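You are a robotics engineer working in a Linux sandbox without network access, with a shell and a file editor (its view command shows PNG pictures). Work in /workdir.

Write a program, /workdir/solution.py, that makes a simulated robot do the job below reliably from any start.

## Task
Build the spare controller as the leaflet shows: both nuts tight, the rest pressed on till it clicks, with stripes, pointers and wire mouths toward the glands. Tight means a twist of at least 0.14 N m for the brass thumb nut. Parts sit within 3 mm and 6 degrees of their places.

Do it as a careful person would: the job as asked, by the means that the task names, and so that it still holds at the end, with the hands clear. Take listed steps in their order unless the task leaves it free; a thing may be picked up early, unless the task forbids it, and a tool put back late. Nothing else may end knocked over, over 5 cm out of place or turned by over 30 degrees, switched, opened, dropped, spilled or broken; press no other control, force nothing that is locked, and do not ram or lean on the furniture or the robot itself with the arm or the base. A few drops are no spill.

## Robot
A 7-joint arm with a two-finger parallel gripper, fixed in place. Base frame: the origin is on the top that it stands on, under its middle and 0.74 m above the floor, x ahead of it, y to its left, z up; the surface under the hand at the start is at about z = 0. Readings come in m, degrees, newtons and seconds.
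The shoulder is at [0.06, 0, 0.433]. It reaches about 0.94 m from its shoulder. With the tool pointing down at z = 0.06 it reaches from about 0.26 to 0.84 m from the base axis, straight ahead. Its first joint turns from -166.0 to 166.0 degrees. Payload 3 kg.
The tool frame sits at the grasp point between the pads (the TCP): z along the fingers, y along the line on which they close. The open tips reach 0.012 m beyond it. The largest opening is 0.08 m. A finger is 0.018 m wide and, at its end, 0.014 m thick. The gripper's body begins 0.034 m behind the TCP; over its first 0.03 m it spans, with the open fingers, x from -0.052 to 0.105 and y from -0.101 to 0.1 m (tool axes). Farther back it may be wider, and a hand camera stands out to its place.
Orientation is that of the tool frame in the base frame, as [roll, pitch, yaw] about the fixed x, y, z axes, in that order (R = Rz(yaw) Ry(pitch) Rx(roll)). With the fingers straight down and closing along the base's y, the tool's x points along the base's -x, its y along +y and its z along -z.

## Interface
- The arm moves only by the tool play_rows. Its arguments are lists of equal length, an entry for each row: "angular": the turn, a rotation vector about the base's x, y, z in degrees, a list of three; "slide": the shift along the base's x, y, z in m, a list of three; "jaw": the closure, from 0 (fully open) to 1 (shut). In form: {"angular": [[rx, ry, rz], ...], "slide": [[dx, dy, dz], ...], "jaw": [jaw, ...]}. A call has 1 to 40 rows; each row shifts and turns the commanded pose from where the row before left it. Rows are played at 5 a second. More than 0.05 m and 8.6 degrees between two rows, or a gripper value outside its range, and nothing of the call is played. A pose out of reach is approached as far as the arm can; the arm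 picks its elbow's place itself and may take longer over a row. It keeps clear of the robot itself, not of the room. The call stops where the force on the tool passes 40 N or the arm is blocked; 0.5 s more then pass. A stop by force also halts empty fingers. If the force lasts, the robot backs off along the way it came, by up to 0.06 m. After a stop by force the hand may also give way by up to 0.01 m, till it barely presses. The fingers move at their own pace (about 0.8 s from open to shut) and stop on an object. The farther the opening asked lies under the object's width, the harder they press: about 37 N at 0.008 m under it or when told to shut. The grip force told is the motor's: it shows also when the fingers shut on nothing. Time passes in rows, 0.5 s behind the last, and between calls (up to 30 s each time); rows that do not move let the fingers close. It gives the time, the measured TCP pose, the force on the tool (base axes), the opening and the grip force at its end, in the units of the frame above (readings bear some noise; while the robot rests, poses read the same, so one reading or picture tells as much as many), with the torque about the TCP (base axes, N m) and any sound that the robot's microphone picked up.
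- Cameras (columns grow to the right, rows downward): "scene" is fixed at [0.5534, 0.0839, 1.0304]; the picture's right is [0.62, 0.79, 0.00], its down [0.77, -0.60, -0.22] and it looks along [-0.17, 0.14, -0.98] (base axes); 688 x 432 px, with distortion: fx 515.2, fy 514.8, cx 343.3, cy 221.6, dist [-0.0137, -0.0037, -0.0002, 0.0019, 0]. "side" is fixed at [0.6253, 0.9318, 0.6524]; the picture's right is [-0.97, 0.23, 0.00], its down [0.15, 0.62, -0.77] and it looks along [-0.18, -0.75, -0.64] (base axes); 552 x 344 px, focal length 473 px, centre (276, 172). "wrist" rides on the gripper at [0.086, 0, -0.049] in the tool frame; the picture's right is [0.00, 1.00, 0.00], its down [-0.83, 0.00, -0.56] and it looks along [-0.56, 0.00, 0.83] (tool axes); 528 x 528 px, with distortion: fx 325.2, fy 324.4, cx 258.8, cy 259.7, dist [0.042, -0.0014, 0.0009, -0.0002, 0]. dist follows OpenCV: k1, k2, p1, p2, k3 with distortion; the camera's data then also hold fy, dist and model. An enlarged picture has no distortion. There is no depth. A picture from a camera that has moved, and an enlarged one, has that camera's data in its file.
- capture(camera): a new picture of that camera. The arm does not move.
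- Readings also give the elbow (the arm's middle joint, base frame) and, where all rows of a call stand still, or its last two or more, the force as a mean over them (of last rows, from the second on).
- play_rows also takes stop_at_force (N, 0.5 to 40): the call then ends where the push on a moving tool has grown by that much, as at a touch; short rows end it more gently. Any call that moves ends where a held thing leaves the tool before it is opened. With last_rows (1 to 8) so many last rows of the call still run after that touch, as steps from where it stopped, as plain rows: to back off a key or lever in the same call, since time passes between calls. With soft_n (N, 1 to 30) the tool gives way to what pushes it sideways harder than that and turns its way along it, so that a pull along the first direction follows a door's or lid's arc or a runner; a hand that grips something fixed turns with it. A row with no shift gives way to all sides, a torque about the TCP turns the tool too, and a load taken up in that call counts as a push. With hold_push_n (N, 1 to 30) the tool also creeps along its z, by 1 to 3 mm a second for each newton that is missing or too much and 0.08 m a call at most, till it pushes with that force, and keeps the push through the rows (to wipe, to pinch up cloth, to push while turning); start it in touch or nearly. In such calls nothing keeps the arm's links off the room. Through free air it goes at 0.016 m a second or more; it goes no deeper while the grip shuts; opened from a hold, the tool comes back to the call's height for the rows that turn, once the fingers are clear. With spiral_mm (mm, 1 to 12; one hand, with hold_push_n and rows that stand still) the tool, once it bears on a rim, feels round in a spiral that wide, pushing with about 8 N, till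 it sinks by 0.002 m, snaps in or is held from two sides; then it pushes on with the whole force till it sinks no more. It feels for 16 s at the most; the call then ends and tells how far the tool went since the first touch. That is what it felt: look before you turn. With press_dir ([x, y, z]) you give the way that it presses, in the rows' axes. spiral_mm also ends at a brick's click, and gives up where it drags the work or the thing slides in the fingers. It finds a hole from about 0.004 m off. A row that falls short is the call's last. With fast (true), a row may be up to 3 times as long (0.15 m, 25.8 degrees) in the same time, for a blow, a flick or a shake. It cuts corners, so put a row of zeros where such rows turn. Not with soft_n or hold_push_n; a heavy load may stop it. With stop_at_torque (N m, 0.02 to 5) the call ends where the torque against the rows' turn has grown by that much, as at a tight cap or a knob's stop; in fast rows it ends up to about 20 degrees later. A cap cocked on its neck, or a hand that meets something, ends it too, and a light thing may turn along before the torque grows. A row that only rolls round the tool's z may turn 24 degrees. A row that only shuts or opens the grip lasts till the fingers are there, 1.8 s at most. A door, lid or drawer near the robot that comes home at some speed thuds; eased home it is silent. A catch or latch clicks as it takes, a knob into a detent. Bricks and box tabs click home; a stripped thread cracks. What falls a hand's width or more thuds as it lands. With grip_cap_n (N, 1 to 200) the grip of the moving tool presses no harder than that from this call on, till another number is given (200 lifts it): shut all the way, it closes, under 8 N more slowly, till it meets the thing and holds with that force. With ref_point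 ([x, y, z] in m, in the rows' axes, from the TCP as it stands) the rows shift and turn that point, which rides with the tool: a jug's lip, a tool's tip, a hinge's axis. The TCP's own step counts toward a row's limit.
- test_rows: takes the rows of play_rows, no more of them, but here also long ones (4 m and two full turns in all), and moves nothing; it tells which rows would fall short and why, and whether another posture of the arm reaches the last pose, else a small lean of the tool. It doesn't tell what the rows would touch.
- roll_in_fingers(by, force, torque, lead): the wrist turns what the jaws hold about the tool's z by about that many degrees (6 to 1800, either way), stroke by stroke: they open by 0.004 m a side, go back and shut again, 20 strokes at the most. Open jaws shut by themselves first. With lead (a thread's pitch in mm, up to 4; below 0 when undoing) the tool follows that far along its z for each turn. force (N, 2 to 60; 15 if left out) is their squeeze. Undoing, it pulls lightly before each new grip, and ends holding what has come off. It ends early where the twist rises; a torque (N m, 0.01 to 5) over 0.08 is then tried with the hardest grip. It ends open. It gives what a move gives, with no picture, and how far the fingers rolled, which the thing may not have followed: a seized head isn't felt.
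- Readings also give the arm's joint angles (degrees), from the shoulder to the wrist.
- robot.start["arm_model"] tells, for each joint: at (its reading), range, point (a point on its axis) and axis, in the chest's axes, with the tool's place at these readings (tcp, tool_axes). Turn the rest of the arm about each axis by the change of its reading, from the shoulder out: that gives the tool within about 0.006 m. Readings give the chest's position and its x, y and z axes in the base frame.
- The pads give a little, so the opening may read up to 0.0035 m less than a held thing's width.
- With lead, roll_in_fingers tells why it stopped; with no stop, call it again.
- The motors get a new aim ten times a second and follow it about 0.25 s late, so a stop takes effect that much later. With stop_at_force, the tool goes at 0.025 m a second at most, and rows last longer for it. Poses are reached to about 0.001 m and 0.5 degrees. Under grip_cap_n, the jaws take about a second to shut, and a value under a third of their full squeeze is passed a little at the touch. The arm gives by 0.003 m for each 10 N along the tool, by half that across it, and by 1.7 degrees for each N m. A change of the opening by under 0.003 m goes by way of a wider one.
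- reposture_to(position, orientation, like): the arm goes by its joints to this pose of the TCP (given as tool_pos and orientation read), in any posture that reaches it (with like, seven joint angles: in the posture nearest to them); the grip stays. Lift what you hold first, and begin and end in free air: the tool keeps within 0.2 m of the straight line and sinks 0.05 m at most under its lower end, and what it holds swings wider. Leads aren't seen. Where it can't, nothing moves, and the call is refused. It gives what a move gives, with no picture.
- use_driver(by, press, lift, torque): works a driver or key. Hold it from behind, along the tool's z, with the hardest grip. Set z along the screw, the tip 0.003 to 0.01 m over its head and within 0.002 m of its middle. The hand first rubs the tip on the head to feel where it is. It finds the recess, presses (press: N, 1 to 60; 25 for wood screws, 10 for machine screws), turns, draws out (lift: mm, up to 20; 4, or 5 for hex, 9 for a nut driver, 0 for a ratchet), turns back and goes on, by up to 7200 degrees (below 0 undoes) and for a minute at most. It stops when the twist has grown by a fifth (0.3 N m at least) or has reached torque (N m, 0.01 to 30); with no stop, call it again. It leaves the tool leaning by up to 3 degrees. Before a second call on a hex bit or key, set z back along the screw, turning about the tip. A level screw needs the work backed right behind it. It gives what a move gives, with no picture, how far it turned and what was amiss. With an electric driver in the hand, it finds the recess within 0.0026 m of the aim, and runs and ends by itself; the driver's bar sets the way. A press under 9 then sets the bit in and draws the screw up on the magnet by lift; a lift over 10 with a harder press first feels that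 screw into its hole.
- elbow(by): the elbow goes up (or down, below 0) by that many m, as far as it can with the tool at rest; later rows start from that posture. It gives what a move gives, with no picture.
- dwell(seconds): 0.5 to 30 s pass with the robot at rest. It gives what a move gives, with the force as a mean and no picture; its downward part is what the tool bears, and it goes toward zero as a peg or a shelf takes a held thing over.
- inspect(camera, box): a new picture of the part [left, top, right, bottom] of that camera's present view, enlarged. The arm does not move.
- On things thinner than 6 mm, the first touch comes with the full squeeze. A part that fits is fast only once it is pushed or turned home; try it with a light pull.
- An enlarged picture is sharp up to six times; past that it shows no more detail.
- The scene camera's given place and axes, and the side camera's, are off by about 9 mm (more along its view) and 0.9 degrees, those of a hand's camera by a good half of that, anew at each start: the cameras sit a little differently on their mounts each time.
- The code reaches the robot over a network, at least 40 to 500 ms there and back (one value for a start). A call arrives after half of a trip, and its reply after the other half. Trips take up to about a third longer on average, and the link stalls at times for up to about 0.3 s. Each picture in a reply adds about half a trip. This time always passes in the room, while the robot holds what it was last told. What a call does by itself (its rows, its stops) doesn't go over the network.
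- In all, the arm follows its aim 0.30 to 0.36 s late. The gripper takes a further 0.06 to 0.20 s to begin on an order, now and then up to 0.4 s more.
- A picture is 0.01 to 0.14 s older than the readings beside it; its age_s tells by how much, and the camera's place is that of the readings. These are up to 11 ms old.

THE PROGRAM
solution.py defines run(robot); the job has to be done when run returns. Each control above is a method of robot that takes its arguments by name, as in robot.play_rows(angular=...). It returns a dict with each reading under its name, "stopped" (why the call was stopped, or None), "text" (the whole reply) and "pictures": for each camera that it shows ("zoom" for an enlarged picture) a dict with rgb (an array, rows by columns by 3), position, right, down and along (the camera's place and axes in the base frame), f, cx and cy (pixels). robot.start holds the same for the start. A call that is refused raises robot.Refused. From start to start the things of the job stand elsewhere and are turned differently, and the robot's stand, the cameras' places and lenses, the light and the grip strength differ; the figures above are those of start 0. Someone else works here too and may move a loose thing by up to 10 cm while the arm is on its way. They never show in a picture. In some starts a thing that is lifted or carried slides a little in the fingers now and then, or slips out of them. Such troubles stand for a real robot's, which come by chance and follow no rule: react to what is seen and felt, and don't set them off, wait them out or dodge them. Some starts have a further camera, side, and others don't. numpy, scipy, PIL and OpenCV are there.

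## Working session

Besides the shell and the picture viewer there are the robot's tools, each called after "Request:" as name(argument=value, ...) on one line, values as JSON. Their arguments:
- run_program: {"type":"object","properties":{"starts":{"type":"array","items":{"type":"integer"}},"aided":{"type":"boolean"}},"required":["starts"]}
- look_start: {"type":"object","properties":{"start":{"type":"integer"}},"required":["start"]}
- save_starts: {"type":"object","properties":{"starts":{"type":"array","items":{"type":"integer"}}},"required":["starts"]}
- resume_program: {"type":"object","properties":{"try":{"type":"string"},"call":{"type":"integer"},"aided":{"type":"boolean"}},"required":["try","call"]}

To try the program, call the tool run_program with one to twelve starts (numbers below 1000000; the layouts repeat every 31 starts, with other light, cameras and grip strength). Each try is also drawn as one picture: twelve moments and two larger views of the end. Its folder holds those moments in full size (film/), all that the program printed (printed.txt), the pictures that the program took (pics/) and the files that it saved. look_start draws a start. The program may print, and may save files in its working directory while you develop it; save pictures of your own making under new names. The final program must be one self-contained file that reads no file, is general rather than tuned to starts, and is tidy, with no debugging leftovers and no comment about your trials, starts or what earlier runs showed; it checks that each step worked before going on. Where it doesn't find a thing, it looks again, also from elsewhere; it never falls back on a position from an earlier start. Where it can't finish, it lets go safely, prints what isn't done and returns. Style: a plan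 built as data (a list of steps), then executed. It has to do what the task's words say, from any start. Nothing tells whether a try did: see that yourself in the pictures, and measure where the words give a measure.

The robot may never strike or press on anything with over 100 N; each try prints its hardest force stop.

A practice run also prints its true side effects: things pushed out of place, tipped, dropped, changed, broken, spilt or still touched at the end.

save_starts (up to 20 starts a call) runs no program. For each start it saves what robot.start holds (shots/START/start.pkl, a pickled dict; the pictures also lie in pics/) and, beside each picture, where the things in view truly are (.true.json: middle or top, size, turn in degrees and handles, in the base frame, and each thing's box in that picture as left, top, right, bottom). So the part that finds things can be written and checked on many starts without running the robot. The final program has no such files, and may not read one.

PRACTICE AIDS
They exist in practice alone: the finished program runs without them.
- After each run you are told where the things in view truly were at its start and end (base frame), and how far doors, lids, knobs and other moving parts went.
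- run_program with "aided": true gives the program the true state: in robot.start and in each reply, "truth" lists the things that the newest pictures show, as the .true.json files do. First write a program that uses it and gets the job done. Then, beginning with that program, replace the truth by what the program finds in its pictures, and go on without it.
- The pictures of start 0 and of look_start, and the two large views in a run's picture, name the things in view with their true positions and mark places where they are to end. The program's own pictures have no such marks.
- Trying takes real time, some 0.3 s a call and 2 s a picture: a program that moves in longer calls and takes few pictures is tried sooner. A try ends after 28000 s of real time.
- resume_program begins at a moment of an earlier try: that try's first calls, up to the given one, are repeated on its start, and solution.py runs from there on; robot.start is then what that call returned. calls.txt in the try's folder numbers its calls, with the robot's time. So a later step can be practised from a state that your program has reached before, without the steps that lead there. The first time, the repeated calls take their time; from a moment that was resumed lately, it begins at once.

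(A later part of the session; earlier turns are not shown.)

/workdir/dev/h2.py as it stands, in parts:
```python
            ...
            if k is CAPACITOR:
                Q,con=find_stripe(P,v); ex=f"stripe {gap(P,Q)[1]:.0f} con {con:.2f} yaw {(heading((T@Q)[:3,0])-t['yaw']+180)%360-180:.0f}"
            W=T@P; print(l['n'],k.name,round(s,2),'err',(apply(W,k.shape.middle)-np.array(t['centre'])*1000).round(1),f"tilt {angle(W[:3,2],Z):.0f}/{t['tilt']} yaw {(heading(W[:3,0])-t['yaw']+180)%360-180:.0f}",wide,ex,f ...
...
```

```bash
cd /workdir; dev/st 024_start0 "both capacitors" | head -64; dev/st 024_start32 "both capacitors" | head -50
```

```text
>> STEP both capacitors
>> grasp capacitor [348. 108. 11.] 3.0 lean 90 w 22 bite 5.9 spare 6.0 swivel True
>> grasp capacitor [ 375. -148. 11.] 3.0 lean 90 w 22 bite 7.3 spare 6.0 swivel True
238 1018 pick 1 {g200} [ 381.5 -153.6 78.1] F[0.0, -0.5, -1.0] w33.9
>> confirm capacitor True [ 0.2 -0.3 0. 0. 0. 0.3] 0.37 1.58 err [-0.2 0.2 0.1] yaw 1 tilt 90/90
241 1025 pick 16 {s4} [ 381. -153.7 17.9] F[0.3, 0.7, -0.8] w33.9 
242 1028 pick 1 {g4} [ 381. -153.6 17.9] F[-1.0, -1.0, -0.3] w21.3
>> study black [ 433. -204. 13.] ('capacitor', 'err [-0.3 -1.1 0. ] yaw 0 tilt 90/90', (1.84))
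>> grasp capacitor [348. 108. 11.] 3.5 lean 90 w 22 bite 5.9 spare 6.0 swivel True
>> grasp capacitor [ 435. -196. 11.] 2.9 lean 90 w 22 bite 7.3 spare 6.0 swivel True
264 1080 pick 1 {g200} [ 427.4 -191.2 77.3] F[-0.2, -0.8, 0.6] w34.1
>> confirm capacitor True [-0.1 0.1 0. -0. 0. -0.2] 0.48 1.56 err [-0.4 -0.9 0. ] yaw 0 tilt 90/90
268 1088 pick 16 {s4} [ 427.4 -190.1 17.8] F[-0.9, 0.2, 0.1] w34.1 
269 1091 pick 1 {g4} [ 427.3 -190.1 17.6] F[-0.6, 0.8, -0.6] w21.0
273 1104 swivel/come_down 17 {s5} [430.9 155.3 48.9] F[-0.1, 0.2, -0.4] w21.0 
274 1110 swivel 29 {s10} [446.1 170.3 60.3] F[0.0, 1.2, 0.3] w21.4 
275 1112 swivel 5 [445. 169.9 120.1] F[-0.2, -0.4, -0.1] w21.4 
>> hold capacitor moved [ 0.9 0.1 0. 0. 1.5 -0. ] 0.15 err [-2.4 -2.4 -1.5] yaw -3 tilt 2/23
277 1114 1 {g200} [444.9 169.8 120.3] F[-0.9, -0.4, -0.5] w20.2
>> hold capacitor moved [-0.4 -0.1 0.3 -0.2 -3. -1.5] 0.13 err [ 0.2 -2.2 -1.6] yaw -2 tilt 3/25
281 1123 enter/come_down 14 {s5} [597.1 217.9 67.1] F[-0.2, -0.3, -0.7] w20.2 
282 1126 enter 13 {s4} [597.1 217.8 64.1] F[0.5, 1.3, 1.1] w20.2 stopped in row 9: F
283 1143 enter 3 {SPIRAL 10 4} [588.5 227.6 54.8] F[-0.9, -0.4, 1.9] w20.2 | went: [-0.009, 0.0095, -0.009] | SANK
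>> enter capacitor True [-8.1 9.5 -3.4 -0.1 0.8 -0.1]
284 1146 19 {s24} [590. 227.3 53.9] F[-1.1, 0.5, 2.6] w20.2 stopped in row 15: F
290 1159 press_with_tips 1 {g200} [596.6 217.7 131.2] F[0.5, -0.2, 0.0] w0.0
291 1162 press_with_tips/come_down 13 {s5} [595.9 217.1 84.1] F[-0.4, -0.2, -0.3] w0.0 
294 1171 press_with_tips 30 {s24} [599.8 218.9 70.3] F[-1.6, -0.4, 2.6] w0.0 stopped in row 30: F
295 1174 press_with_tips 11 [597. 216.6 130.9] F[-0.4, 0.0, -0.5] w0.0 
>> sits capacitor False [-0.4 0.3 -0.3 0.3 -0.1 -3.9] 0.1 1.56 err [ 7.1 -12. 2. ] yaw -4 tilt 0/39 
>> GIVEN UP both capacitors
>> STEP relay
>> STEP both capacitors
>> grasp capacitor [212. 143. 12.] inf False
>> grasp capacitor [ 326. -159. 11.] 2.7 lean 90 w 22 bite 7.3 spare 6.0 swivel True
270 1183 pick 1 {g200} [ 329.6 -153.4 78.9] F[1.2, 0.3, 0.3] w33.9
>> confirm capacitor True [ 0.4 -0.4 0. 0. -0. 0.3] 0.36 1.72 err [ 0.3 -0.7 0.2] yaw 0 tilt 90/90
275 1193 pick 17 {s4} [ 329.8 -154.2 17.6] F[0.4, -0.5, 0.3] w33.9 
276 1196 pick 1 {g4} [ 329.7 -154.1 17.6] F[0.0, 0.4, 0.5] w21.4
280 1212 swivel/come_down 16 {s5} [431.9 156.1 46.6] F[0.5, 0.1, -0.2] w21.4 
281 1217 swivel 20 {s10} [444.6 170.7 58.5] F[0.8, 0.3, -0.9] w21.4 
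282 1219 swivel 5 [444.7 168. 119.7] F[0.3, -0.7, -0.4] w21.4 
>> hold capacitor moved [ 1.4 -0.1 -0.3 -0. -1.2 -4.8] 0.11 err [-7.2 -7.9 -9.1] yaw -45 tilt 1/90
284 1222 1 {g200} [444.8 168.2 119.7] F[0.1, -0.6, -0.5] w20.7
>> hold capacitor moved [ 1.2 -0.1 -0.3 0. -1.3 -2. ] 0.06 err [-10.6 -1.1 -8.7] yaw -47 tilt 1/90
287 1230 enter/come_down 14 {s5} [594.9 218.4 66. ] F[0.1, -0.7, -0.2] w20.7 
289 1234 enter 13 {s4} [596.4 218.2 54.2] F[0.1, 0.5, 0.3] w20.7 
>> enter capacitor True [ 0.3 -0.1 -1.3 -0.1 -0.2 -0.3]
290 1238 15 {s24} [597.1 218. 43.9] F[-2.1, -1.3, 7.9] w20.7 
298 1255 press_with_tips 1 {g200} [595.9 218.2 131.5] F[-0.7, 0.7, 0.6] w0.0
299 1258 press_with_tips/come_down 13 {s5} [596.7 217.2 84.9] F[0.1, 0.3, -0.9] w0.0 
301 1267 press_with_tips 30 {s24} [596.4 218.8 59.5] F[-2.6, -0.7, 6.6] w0.0 
302 1270 press_with_tips 13 [595.6 218.4 131.2] F[0.0, -0.8, -0.3] w0.0 
>> sits capacitor False [-0.3 0.3 1.4 -0.7 -1.4 1.3] 0.13 1.72 err [-10.5 -1.1 3.8] yaw -48 tilt 2/90 
>> grasp capacitor [212. 143. 12.] inf False
>> GIVEN UP both capacitors
>> STEP relay
```

```bash
cd /workdir/dev; sed -i 's/Q,con=find_stripe(P,v); ex=f"stripe {gap(P,Q)\[1\]:.0f} con {con:.2f} /Q=find_stripe(P,v); ex=f"stripe {gap(P,Q)[1]:.0f} /' h2.py; export OMP_NUM_THREADS=1; python3 h2.py 024_start0 024_start32 024_start33 024_start34 | cut -c1-130
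```

```text
== 024_start0
157 circuit board 0.41 err [-0.5 -0.8  0.1] tilt 0/0 yaw -0   0.5s
184 thumb nut 0.38 err [-0.3 -0.4  0.1] tilt 1/0 yaw -29   0.2s
214 thumb nut 0.47 err [-1.1 -1.   1. ] tilt 0/0 yaw 35   0.2s
276 capacitor 0.43 err [-1.1 -1.2  0.3] tilt 23/23 yaw -7  stripe 10 yaw 3 0.3s
280 capacitor 0.41 err [-0.3 -0.7  0.2] tilt 25/25 yaw -8  stripe 6 yaw -2 0.3s
415 relay 0.56 err [-0.6 -0.3  0.4] tilt 13/12 yaw -180   0.4s
418 relay 0.54 err [-0.4  0.1  0.6] tilt 0/2 yaw -179   0.3s
450 fuse 0.52 err [-0.5 -0.5  0.2] tilt 7/7 yaw 180   0.2s
453 fuse 0.54 err [-0.8  0.2  0.9] tilt 1/0 yaw -180   0.2s
481 2-way plug 0.38 err [-0.3 -0.  -0. ] tilt 9/11 yaw 1   0.2s
484 2-way plug 0.36 err [-1.6 -0.1 -0.5] tilt 1/1 yaw 0   0.2s
509 3-way plug 0.44 err [-0.1 -0.2 -0.5] tilt 1/1 yaw -1   0.2s
559 4-way plug 0.46 err [-0.9 -0.1  0.2] tilt 0/0 yaw 0   0.2s
562 4-way plug 0.46 err [-0.5 -1.2 -0.2] tilt 0/0 yaw 0   0.3s
585 knob 0.35 err [-0.6 -0.6  0.3] tilt 1/0 yaw -1   0.4s
756 knob 0.39 err [-0.  -1.2  0.6] tilt 1/0 yaw -0   0.2s
== 024_start32
161 circuit board 0.34 err [-0.8 -0.1  1.2] tilt 0/0 yaw -0   0.5s
208 thumb nut 0.34 err [-0.6  0.1  1.5] tilt 1/0 yaw 108   0.3s
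241 thumb nut 0.32 err [0.1 0.7 0.7] tilt 1/0 yaw 139   0.2s
283 capacitor 0.36 err [-0.8 -0.8  1.1] tilt 90/90 yaw -0 wide stripe 2 yaw -0 3.0s
286 capacitor 0.36 err [-1.3 -0.3  1.3] tilt 90/90 yaw 1 wide stripe 2 yaw 1 3.3s
586 relay 0.5 err [-0.3  0.1  0.9] tilt 14/13 yaw 180   0.3s
589 relay 0.57 err [-0.4 -0.5  1.2] tilt 0/1 yaw 180   0.2s
617 fuse 0.41 err [-0.6 -0.1  1.1] tilt 10/9 yaw 180   0.3s
620 fuse 0.41 err [0.1 0.3 0.5] tilt 1/1 yaw 180   0.3s
644 2-way plug 0.37 err [-0.3  1.4 -0.3] tilt 2/1 yaw -1   0.2s
667 3-way plug 0.39 err [0.1 0.6 0.9] tilt 0/1 yaw -1   0.3s
693 4-way plug 0.41 err [-0.1  0.5  0.6] tilt 1/1 yaw 0   0.3s
718 knob 0.31 err [0.1 0.1 1. ] tilt 1/0 yaw -0   0.3s
742 knob 0.39 err [-1.1 -0.9  1.7] tilt 1/0 yaw -1   0.3s
== 024_start33
163 circuit board 0.39 err [-0.1  0.4  0.3] tilt 0/0 yaw 0   0.5s
194 thumb nut 0.45 err [0.7 0.2 1.6] tilt 1/0 yaw 165   0.2s
196 thumb nut 0.39 err [0.  0.6 0.9] tilt 0/0 yaw 165   0.2s
230 thumb nut 0.44 err [-1.   1.   1.3] tilt 0/0 yaw -70   0.2s
484 capacitor 0.41 err [-0.3  0.5  1.4] tilt 5/5 yaw -14 wide stripe 16 yaw 2 3.1s
488 capacitor 0.31 err [0.3 1.3 1. ] tilt 5/5 yaw -20  stripe 20 yaw 0 0.3s
491 capacitor 0.33 err [-0.1  1.4  0.1] tilt 1/1 yaw -22  stripe 22 yaw 0 0.3s
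497 capacitor 0.35 err [0.4 2.  0.7] tilt 2/2 yaw -23  stripe 22 yaw -1 0.3s
794 relay 0.61 err [0.5 0.8 0.6] tilt 20/18 yaw -0   0.4s
797 relay 0.58 err [0.4 0.  0.9] tilt 0/1 yaw -0   0.3s
980 2-way plug 0.35 err [-0.1 -0.   0.5] tilt 5/3 yaw -0   0.2s
983 2-way plug 0.38 err [0.6 1.1 0.2] tilt 3/1 yaw -0   0.2s
1100 2-way plug 0.32 err [0.3 2.1 0.7] tilt 1/1 yaw -0   0.2s
1126 3-way plug 0.41 err [0.8 0.5 0.4] tilt 92/90 yaw -0   0.2s
1127 3-way plug 0.41 err [0.7 0.4 0. ] tilt 87/90 yaw -0   0.2s
1153 3-way plug 0.46 err [ 0.2  0.4 -0. ] tilt 88/90 yaw 0   0.2s
1159 3-way plug 0.4 err [ 0.5  1.  -0.6] tilt 87/90 yaw -0 wide  2.8s
1163 3-way plug 0.45 err [ 0.4 -0.1  0. ] tilt 93/96 yaw -0 wide  2.9s
1166 3-way plug 0.4 err [0.4 0.5 0.2] tilt 75/77 yaw -0 wide  3.1s
1400 4-way plug 0.44 err [0.4 0.9 0.5] tilt 1/1 yaw -0   0.3s
1507 4-way plug 0.35 err [0.2 0.4 0.9] tilt 1/2 yaw -0   0.3s
1533 knob 0.35 err [0.2 0.1 1. ] tilt 0/0 yaw -1   0.3s
1535 knob 0.32 err [0.1 0.2 1.1] tilt 0/1 yaw 5   0.3s
1537 knob 0.38 err [-0.1 -0.1  1.3] tilt 1/1 yaw -2   0.3s
1565 knob 0.3 err [0.3 1.4 1.3] tilt 2/0 yaw -2 wide  3.1s
== 024_start34
421 fuse 0.52 err [ 0.3 -0.3 -0.1] tilt 5/4 yaw -0   0.4s
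424 fuse 0.55 err [ 0.1 -0.6 -0.2] tilt 0/1 yaw -0   0.2s
457 fuse 0.3 err [-0.5  1.2 -1.3] tilt 2/2 yaw -0 wide  2.2s
```

```bash
cd /workdir; grep -h -v -e 'changed by as much' runs/02[45]_*/full.txt | grep -o 'stopped[^|]*' | sed -e 's/in row [0-9]*//' -e 's/[0-9.]\+/N/g' | sort | uniq -c | sort -rn | cut -c1-260; grep -n -e 'left the\|leaves\|thud' runs/02[45]_*/full.txt | cut -c1-260; grep -v study runs/024_start33/printed.txt | cut -c1-160 | head -50
```

```text
     23 stopped : it sank and bears again, or is held from two sides; the commanded pose is now the measured one
      5 stopped : the held thing left the tool; the commanded pose is now the measured one
      4 stopped: the twist at the wrist rose to the torque asked for
      1 stopped: the grip shut on nothing
      1 stopped : the force on the tool passed its limit at N N (the readings are from after the stop); the commanded pose is now the measured one
runs/024_start0/full.txt:222:244 1032 pick 4  [ 381.5 -154.2   78.8] F[-0.7, -0.4, 0.7] w0.0 stopped in row 4: the held thing left the tool; the commanded pose is now the measured one
runs/024_start33/full.txt:237:264 1113 pick 3  [337.3 322.2  55.5] F[0.2, 0.0, 0.1] w0.0 stopped in row 3: the held thing left the tool; the commanded pose is now the measured one
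runs/024_start33/full.txt:302:356 1348 swivel/go 36  [413.4 154.4  87.1] F[0.4, 0.5, 0.0] w0.1 stopped in row 21: the held thing left the tool; the commanded pose is now the measured one
runs/024_start33/full.txt:540:667 2121 swivel/go 21  [510.4 174.   73.7] F[0.2, 1.3, 0.6] w1.8 stopped in row 8: the held thing left the tool; the commanded pose is now the measured one
runs/024_start33/full.txt:1096:1401 3909 enter/come_down 14 {'stop_at_force': 5} [443.1 249.3  73.3] F[0.0, 0.8, -1.5] w0.1 stopped in row 12: the held thing left the tool; the commanded pose is now the measured one
both nuts tight: the nut isn't tight on the board
both nuts tight: the thumb nut is no longer in the fingers
[264 1113] GIVEN UP both nuts tight
both capacitors: the capacitor is no longer in the fingers
[495 1702] enter capacitor False [-0.8  1.5  7.5  0.1  0.   1.3]
[522 1781] sits capacitor False [ 1.1  0.3  0.4 -1.4 -2.2 -9.6] 0.09 0.83 err [-8.5 14.9  0.9] yaw -32 tilt 3/3 
both capacitors: the capacitor doesn't sit in its place
[522 1781] GIVEN UP both capacitors
relay: the relay is no longer in the fingers
fuse: the fingers have no room at the fuse
fuse: the fingers have no room at the fuse
[902 2676] GIVEN UP fuse
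[996 2911] sits 2-way plug False [-0.7 -1.   1.4 -6.7  0.3  0.2] 0.54 2.07 err [0.2 1.  1.1] yaw 0 tilt 7/7 heard: snap
two-way plug: the 2-way plug doesn't sit in its place
[1188 3387] sits 3-way plug False [ 0.  -0.2 -0.3 -1.9 -0.   0.2] 0.15 2.16 err [-1.1 15.4 -0.5] yaw 0 tilt 2/118 
three-way plug: the 3-way plug doesn't sit in its place
[1283 3620] confirm 3-way plug False [ 0.8  0.   0.  -0.   0.   0.1] 0.1 0.91 err [-1.1 15.4 -0.5] yaw 0 tilt 2/118
three-way plug: the 3-way plug isn't where it was
[1283 3620] GIVEN UP three-way plug
four-way plug: the 4-way plug is no longer in the fingers
The controller is built.
[1580 4340] end 572 pictures 4995 s real 502 s cpu 752 MB
```

```bash
cd /workdir; dev/st 024_start33 "both nuts" | head -44 | cut -c1-200; grep -v study runs/024_start34/printed.txt | cut -c1-160 | head -30; dev/st 024_start34 "fuse" | grep -v grasp | head -40 | cut -c1-200
```

```text
>> STEP both nuts tight
>> grasp thumb nut [516. 388. 9.] 1.4 lean -0 w 19 bite 7.3 spare 6.0 swivel False
>> grasp thumb nut [533. 263. 9.] 1.4 lean 0 w 19 bite 7.3 spare 6.0 swivel False
184 519 pick 1 {g200} [535.5 263.1 83.4] F[0.4, 0.0, 0.5] w30.7
>> confirm thumb nut True [0.1 0.2 0. 0. 0. 0.1] 0.31 2.05 err [ 0.5 1. -0.8] yaw 0 tilt 0/0
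188 528 pick 16 {s4} [535.2 264. 23.2] F[-0.5, 0.3, -0.2] w30.7 
189 529 pick 1 {g200} [535.1 264. 23.1] F[-0.5, 0.5, -0.2] w17.6
192 534 1 {g200} [537. 263.8 84.6] F[0.3, -0.5, -0.1] w17.6
>> hold thumb nut moved [ 1.3 0.6 -1.5 0.1 -0.2 -0. ] 0.45 err [-0.2 -0.3 1.5] yaw 0 tilt 0/0
>> hold thumb nut moved [-0.2 0.1 0.2 -0.1 0.1 -0. ] 0.4 err [-0. 0.8 0.7] yaw 0 tilt 0/0
197 548 enter/come_down 13 {s5} [485.2 271.8 56.5] F[0.2, 0.2, -0.5] w17.6 
199 552 enter 18 {s4} [485.2 272.3 51.8] F[0.1, -0.8, 1.0] w17.6 stopped in row 7: F
200 554 enter 3 {SPIRAL 10 4} [484.7 271.3 45.9] F[0.3, 0.8, 0.6] w17.5 | went: [-0.0006, -0.001, -0.0057] | SANK
>> enter thumb nut True [-1.3 -0.8 5.5 -0.2 -0.2 -0.1]
205 563 screw 1 {g200} [482.5 272.3 105.3] F[-0.1, 0.4, 0.1] w29.9
206 568 screw/come_down 16 {s5} [482.7 273. 44.2] F[-0.1, 0.3, 0.2] w29.9 
207 621 screw ROLL [481.8 270.9 42.3] F[-0.8, 0.5, 0.6] w29.0 | fingers rolled: 720.0 | strokes: 6
208 676 screw ROLL [481.8 271.1 39.5] F[-0.4, -0.5, -0.3] w29.0 | fingers rolled: 720.0 | strokes: 6
209 730 screw ROLL [482. 270.9 38.9] F[-0.4, -0.1, 0.2] w29.0 | fingers rolled: 720.0 | strokes: 6
210 793 screw ROLL [481.9 270. 38.4] F[0.4, -0.5, 0.2] w29.1 | fingers rolled: 632.0 | strokes: 7 | stopped: the twist at the wrist rose to the torque asked for
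211 795 screw 1 {g200} [482. 270. 38.4] F[0.3, 0.4, 1.4] w34.0
212 797 screw 8 [481.4 269.8 98.8] F[0.0, 0.3, -0.2] w34.0 
>> sits thumb nut True [-0.5 -0.2 0.5 0.3 -0.2 2.5] 0.42 1.8 err [0.4 1.1 1.3] yaw 0 tilt 1/0 
>> grasp thumb nut [516. 388. 9.] 1.4 lean -0 w 19 bite 7.3 spare 6.0 swivel False
220 817 pick 1 {g200} [516.2 385.6 83.5] F[-0.4, 0.0, -0.3] w30.7
>> confirm thumb nut True [-0.5 -0.4 0. -0. -0. -0.2] 0.37 2.03 err [ 0.3 0.5 -0.6] yaw 0 tilt 0/0
224 826 pick 17 {s4} [516.4 384.5 22.6] F[-0.1, 0.2, -0.8] w30.7 
225 827 pick 1 {g200} [516.4 384.5 22.5] F[0.5, 0.0, -0.4] w18.3
228 832 1 {g200} [515.4 384.2 81. ] F[0.0, 0.1, -0.8] w18.3
>> hold thumb nut moved [ 1.1 0.6 -1.3 0.1 0.4 0. ] 0.44 err [-0.6 1.1 1.3] yaw 0 tilt 0/0
231 842 enter/come_down 13 {s5} [337.4 321. 55.1] F[1.0, 0.6, -0.6] w17.7 
234 846 enter 18 {s4} [336.1 322.9 52. ] F[-0.8, 0.6, 0.6] w17.7 stopped in row 5: F
235 850 enter 3 {SPIRAL 10 4} [335.2 321.5 45.7] F[-0.8, -0.7, 0.5] w17.8 | went: [-0.0009, -0.0015, -0.0065] | SANK
>> enter thumb nut True [-1.5 -0.7 6.3 -0.1 0. -0.3]
240 858 screw 1 {g200} [338.9 322.3 103.4] F[-0.8, 0.2, -1.4] w29.9
241 862 screw/come_down 16 {s5} [339.9 323.4 44.1] F[-1.2, -1.0, 0.4] w29.9 
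243 917 screw ROLL [338. 321.2 41.2] F[-0.5, 0.3, 0.0] w28.9 | fingers rolled: 720.0 | strokes: 6
244 971 screw ROLL [337.7 321.1 39.1] F[0.4, -0.5, -1.2] w28.9 | fingers rolled: 720.0 | strokes: 6
245 1064 screw ROLL [321.8 307.8 38.4] F[0.2, -0.7, -0.6] w0.1 | fingers rolled: 520.0 | strokes: 6 | stopped: the grip shut on nothing
246 1065 screw 1 {g200} [321.5 307.9 38.5] F[0.1, -0.9, 0.2] w34.2
247 1068 screw 8 [321.9 307.3 98.5] F[0.4, -0.4, -0.9] w34.2 
>> grasp thumb nut [337. 322. 34.] 1.4 lean 0 w 19 bite 7.3 spare 6.0 swivel False
258 1102 pick 1 {g200} [339.2 324.5 106.9] F[-0.7, -0.2, 0.0] w31.2
>> confirm thumb nut True [-1.9 -2.2 -0. 0. -0. -0.2] 0.38 1.58 err [-2.4 -1.4 5.9] yaw 0 tilt 0/0
board onto the studs: the fingers have no room at the capacitor
board onto the studs: the fingers have no room at the capacitor
[150 402] GIVEN UP board onto the studs
both nuts tight: no way was found to hold the thumb nut over its place
both nuts tight: no way was found to hold the thumb nut over its place
[358 899] GIVEN UP both nuts tight
both capacitors: something is under the hand
both capacitors: the hand met something on its way
[378 947] GIVEN UP both capacitors
relay: the fingers have no room at the relay
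relay: the fingers have no room at the relay
[399 993] GIVEN UP relay
[436 1084] sits fuse False [-2.2  0.7 -1.  -0.7 -0.5 -1. ] 0.46 1.99 err [ 0.7  0.4 -1.2] yaw -0 tilt 1/1 heard: snap
fuse: the fuse doesn't sit in its place
two-way plug: no way was found to hold the 2-way plug over its place
two-way plug: no way was found to hold the 2-way plug over its place
[676 1633] GIVEN UP two-way plug
three-way plug: no way was found to hold the 3-way plug over its place
three-way plug: no way was found to hold the 3-way plug over its place
[881 2108] GIVEN UP three-way plug
four-way plug: no way was found to hold the 4-way plug over its place
four-way plug: no way was found to hold the 4-way plug over its place
[1083 2582] GIVEN UP four-way plug
both knobs: no way was found to hold the knob over its place
both knobs: no way was found to hold the knob over its place
[1297 3119] GIVEN UP both knobs
The controller is built.
[1308 3152] end 292 pictures 3760 s real 449 s cpu 569 MB
>> STEP fuse
409 1021 pick 1 {g200} [644.7 202.2 72.6] F[0.0, -0.5, 0.2] w40.6
>> confirm fuse True [ 0.1 0.2 -0. 0. -0. -0.1] 0.48 0.72 err [-0.1 0.7 0.1] yaw -0 tilt 90/89
412 1028 pick 16 {s4} [644.9 202.1 12.2] F[-1.6, -0.1, 1.6] w40.6 
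413 1030 pick 1 {g4} [644.9 201.9 12.2] F[0.4, 0.4, 0.0] w29.0
417 1043 swivel/come_down 16 {s5} [480.9 252.3 39.9] F[0.3, -0.7, -0.6] w29.0 
419 1049 swivel 20 {s10} [481.5 270.3 56.9] F[-0.2, 0.1, 0.7] w28.8 
420 1051 swivel 5 [482.5 270.4 116.8] F[-1.0, 1.0, -0.3] w28.8 
>> hold fuse moved [ 1.7 0.1 2.5 -0.3 -5.2 0.1] 0.54 err [ 0.4 -0.9 0.1] yaw -0 tilt 5/4
422 1053 1 {g200} [482.5 270.5 116.6] F[0.6, 0.2, 0.1] w27.7
>> hold fuse moved [-0. 0. 0. -0.1 0.2 -0. ] 0.57 err [ 0.1 -1.1 -0. ] yaw -0 tilt 0/1
425 1061 enter/come_down 14 {s5} [116.5 393.7 49.3] F[0.8, 0.6, -0.1] w27.7 
426 1063 enter 13 {s4} [116.6 393.9 45.2] F[0.8, 0.3, 0.2] w27.7 stopped in row 7: F
427 1070 enter 3 {SPIRAL 10 4} [114.3 395.6 39.2] F[0.5, -0.4, 3.1] w27.7 | went: [-0.0026, 0.0014, -0.0052] | heard: snap | SANK
>> enter fuse True [-2.6 1.7 0.3 -0.6 -0.1 -1. ]
428 1073 17 {s24} [114.2 395.3 38.4] F[-0.6, -1.0, 1.4] w28.6 stopped in row 11: F
>> sits fuse False [-2.2 0.7 -1. -0.7 -0.5 -1. ] 0.46 1.99 err [ 0.7 0.4 -1.2] yaw -0 tilt 1/1 heard: snap
447 1113 pick 1 {g200} [114.7 387.3 98. ] F[-0.2, -0.3, -0.1] w20.8
>> confirm fuse True [-0.4 0.5 0. -0. 0. 0.4] 0.62 1.92 err [ 0.3 0.8 -1.2] yaw 0 tilt 1/1
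450 1119 pick 16 {s4} [113.6 388.4 38.6] F[0.3, 0.2, -0.5] w20.8 
451 1120 pick 1 {g200} [113.6 388.4 38.6] F[-0.9, -0.4, 0.9] w8.2
454 1124 1 {g200} [112.9 388.3 98.7] F[0.1, -0.1, -1.0] w8.2
>> hold fuse moved [ 0.1 0.1 -0.2 -0.1 -1.9 0.1] 0.32 err [ 0. 0.7 -0.7] yaw -0 tilt 2/2
458 1131 enter/come_down 14 {s5} [114.6 386.4 51.1] F[-0.4, -0.2, -0.3] w8.2 
461 1137 enter 13 {s4} [115.7 386.7 39.3] F[-0.2, -0.5, -0.9] w8.2 
>> enter fuse True [-0.1 0. -0.1 -0.1 0.1 -0.2]
462 1139 15 {s24} [115.9 387.1 38.5] F[0.7, -1.1, 2.5] w8.2 stopped in row 10: F
468 1148 press_with_tips 1 {g200} [118. 386.5 103.7] F[0.2, 0.0, 0.2] w0.1
469 1152 press_with_tips/come_down 13 {s5} [117.1 385.9 56.2] F[0.1, -0.2, 0.0] w0.1 
470 1157 press_with_tips 30 {s24} [116.2 387. 43.3] F[-1.1, -0.6, 0.3] w0.1 stopped in row 24: F
471 1160 press_with_tips 11 [118. 386.6 103.5] F[0.2, -1.1, -0.4] w0.1 
>> sits fuse True [-0.2 0.1 -0.5 0.1 0.1 0. ] 0.59 2.01 err [-0.3 0.7 -0.7] yaw -0 tilt 0/0 
>> STEP two-way plug
```

```bash
cd /workdir; awk '$1>=451 && $1<=471' runs/024_start34/full.txt | cut -c1-200; grep -n 'pop' runs/02*/full.txt | cut -c1-220; dev/st 024_start33 "two-way" | tail -42 | grep -v -e confirm -e grasp | cut -c1-180
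```

```text
451 1120 pick 1 {'grip_cap_n': 200} [113.6 388.4  38.6] F[-0.9, -0.4, 0.9] w8.2 mean force: [0.01, 0.03, 0.43]
452 1122 pick 3  [113.6 388.   50.5] F[0.1, 0.2, -0.8] w8.2 
453 1123 pick 4  [113.  388.1  98.8] F[0.1, -0.2, -1.4] w8.2 
454 1124  1 {'grip_cap_n': 200} [112.9 388.3  98.7] F[0.1, -0.1, -1.0] w8.2 mean force: [0.24, -0.06, -1.29]
455 1126 go 3  [115.6 386.8 100.9] F[0.0, -0.1, -1.5] w8.2 mean force: [-0.28, -0.21, -1.17]
456 1127 go elbow {'by': 0.3} [115.6 386.9 100.9] F[0.4, -0.2, -2.2] w8.2 out of reach, approached as far as the arm can: row 1
458 1131 enter/come_down 14 {'stop_at_force': 5} [114.6 386.4  51.1] F[-0.4, -0.2, -0.3] w8.2 
459 1132 enter/come_down/settle 2  [115.  387.3  50. ] F[0.4, 0.4, -1.4] w8.2 
460 1134 enter/come_down/settle 2  [116.3 386.9  49.6] F[-0.2, 0.8, -2.0] w8.2 
461 1137 enter 13 {'stop_at_force': 4} [115.7 386.7  39.3] F[-0.2, -0.5, -0.9] w8.2 
462 1139  15 {'stop_at_force': 24} [115.9 387.1  38.5] F[0.7, -1.1, 2.5] w8.2 stopped in row 10: the force on the tool changed by as much as was asked; the commanded pose now lies on the row's line, a
463 1141 let_go 1 {'grip_cap_n': 200} [115.9 387.1  38.5] F[-0.1, -0.2, 0.4] w13.9 mean force: [-0.01, 0.06, 0.51]
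464 1143 let_go 6  [115.7 386.7  62.1] F[-0.2, -0.3, -0.5] w13.9 
465 1144 let_go 3  [115.9 386.4  98.2] F[-0.2, 0.0, -0.5] w13.9 
466 1146 press_with_tips/go 3  [118.  386.5 103.7] F[-0.2, -0.4, -0.8] w13.9 mean force: [0.09, -0.16, 0.11]
467 1147 press_with_tips/go elbow {'by': 0.3} [118.  386.5 103.7] F[-0.4, -0.3, -0.5] w13.9 out of reach, approached as far as the arm can: row 1
468 1148 press_with_tips 1 {'grip_cap_n': 200} [118.  386.5 103.7] F[0.2, 0.0, 0.2] w0.1 mean force: [-0.04, -0.2, -0.18]
469 1152 press_with_tips/come_down 13 {'stop_at_force': 5} [117.1 385.9  56.2] F[0.1, -0.2, 0.0] w0.1 
470 1157 press_with_tips 30 {'stop_at_force': 24} [116.2 387.   43.3] F[-1.1, -0.6, 0.3] w0.1 stopped in row 24: the force on the tool changed by as much as was asked; the commanded pose now lies on t
471 1160 press_with_tips 11  [118.  386.6 103.5] F[0.2, -1.1, -0.4] w0.1 
runs/024_start33/full.txt:852:1095 3156 pick 3  [359.2 250.   57.9] F[0.5, 0.7, 0.0] w15.1 heard: pop
runs/024_start33/full.txt:872:>> sits 2-way plug True [-0.4 -1.4  0.3 -0.6 -0.1  0.2] 0.49 2.05 err [0.5 1.1 0.1] yaw 0 tilt 1/0 heard: popheard: snap
>> STEP two-way plug
966 2838 pick 1 {g200} [681.7 453.5 88.6] F[-0.6, -0.1, 0.6] w28.2
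971 2847 pick 16 {s4} [680.4 454. 29.5] F[0.0, 0.3, 0.4] w28.2 
972 2851 pick 1 {g4} [680.6 453.9 29.6] F[0.4, 0.7, 0.1] w15.8
976 2864 swivel/come_down 16 {s5} [296. 325.9 49.7] F[1.3, 0.7, 0.5] w15.8 
978 2870 swivel 20 {s10} [311.5 325.5 53.9] F[0.3, 0.4, -0.2] w15.9 
979 2872 swivel 5 [309.3 326.2 113.3] F[0.3, -0.9, 0.9] w15.9 
>> hold 2-way plug moved [ 0.6 0.8 2.4 -0.2 -1.8 0.3] 0.37 err [-0.5 0.1 0.2] yaw -0 tilt 2/3
981 2874 1 {g200} [309.6 326.3 113.3] F[-1.2, -0.1, 0.2] w14.9
>> hold 2-way plug moved [-0.3 0.1 -0. -0.3 -2.5 -0.1] 0.38 err [-0.4 0.8 0.4] yaw -0 tilt 3/1
984 2883 enter/come_down 14 {s5} [362.2 254.6 63.7] F[0.2, -0.5, -1.2] w14.9 
986 2887 enter 13 {s4} [361. 255.9 60.5] F[0.4, -1.3, 0.3] w14.9 stopped in row 5: F
987 2895 enter 3 {SPIRAL 10 4} [361.3 256. 54.1] F[0.0, 0.1, 0.3] w14.9 | went: [0.0001, 0.0, -0.006] | heard: snap | SANK
>> enter 2-way plug True [-0.3 0.6 1.6 -0.4 1.1 0.2]
988 2898 18 {s24} [360.4 256.3 52.9] F[-0.9, 0.7, 1.3] w14.9 stopped in row 12: F
>> sits 2-way plug False [-0.7 -1. 1.4 -6.7 0.3 0.2] 0.54 2.07 err [0.2 1. 1.1] yaw 0 tilt 7/7 heard: snap
1089 3144 pick 1 {g200} [358.7 248.6 103.5] F[-0.4, 1.0, 0.8] w27.8
1093 3153 pick 16 {s4} [359.2 249.7 45.3] F[-0.3, 0.3, 0.4] w27.8 
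1094 3154 pick 1 {g200} [359.7 249.6 45.5] F[1.9, -2.3, -0.2] w15.1
1097 3158 1 {g200} [358.7 250.2 104.9] F[0.3, 0.0, 0.4] w15.1
>> hold 2-way plug moved [-0.5 0.6 0.4 0.3 -0.4 0. ] 0.33 err [-0.7 1.3 1.1] yaw -0 tilt 1/1
1101 3166 enter/come_down 14 {s5} [360.7 250.1 54.2] F[-0.6, 0.0, 0.9] w15.1 
1104 3170 enter 13 {s4} [362.1 247.9 52.3] F[0.1, 0.6, 1.3] w15.1 stopped in row 6: F
1105 3180 enter 3 {SPIRAL 10 4} [359.4 246.9 45.6] F[1.4, 0.2, -0.7] w15.1 | went: [-0.0013, 0.0, -0.005] | heard: snap | SANK
>> enter 2-way plug True [-2.1 -1.4 1.2 -0.1 -0.2 -0.1]
1106 3183 18 {s24} [359.9 247.1 44.8] F[-0.4, 0.2, 0.0] w15.1 stopped in row 11: F
>> sits 2-way plug True [-0.4 -1.4 0.3 -0.6 -0.1 0.2] 0.49 2.05 err [0.5 1.1 0.1] yaw 0 tilt 1/0 heard: popheard: snap
>> STEP three-way plug
```

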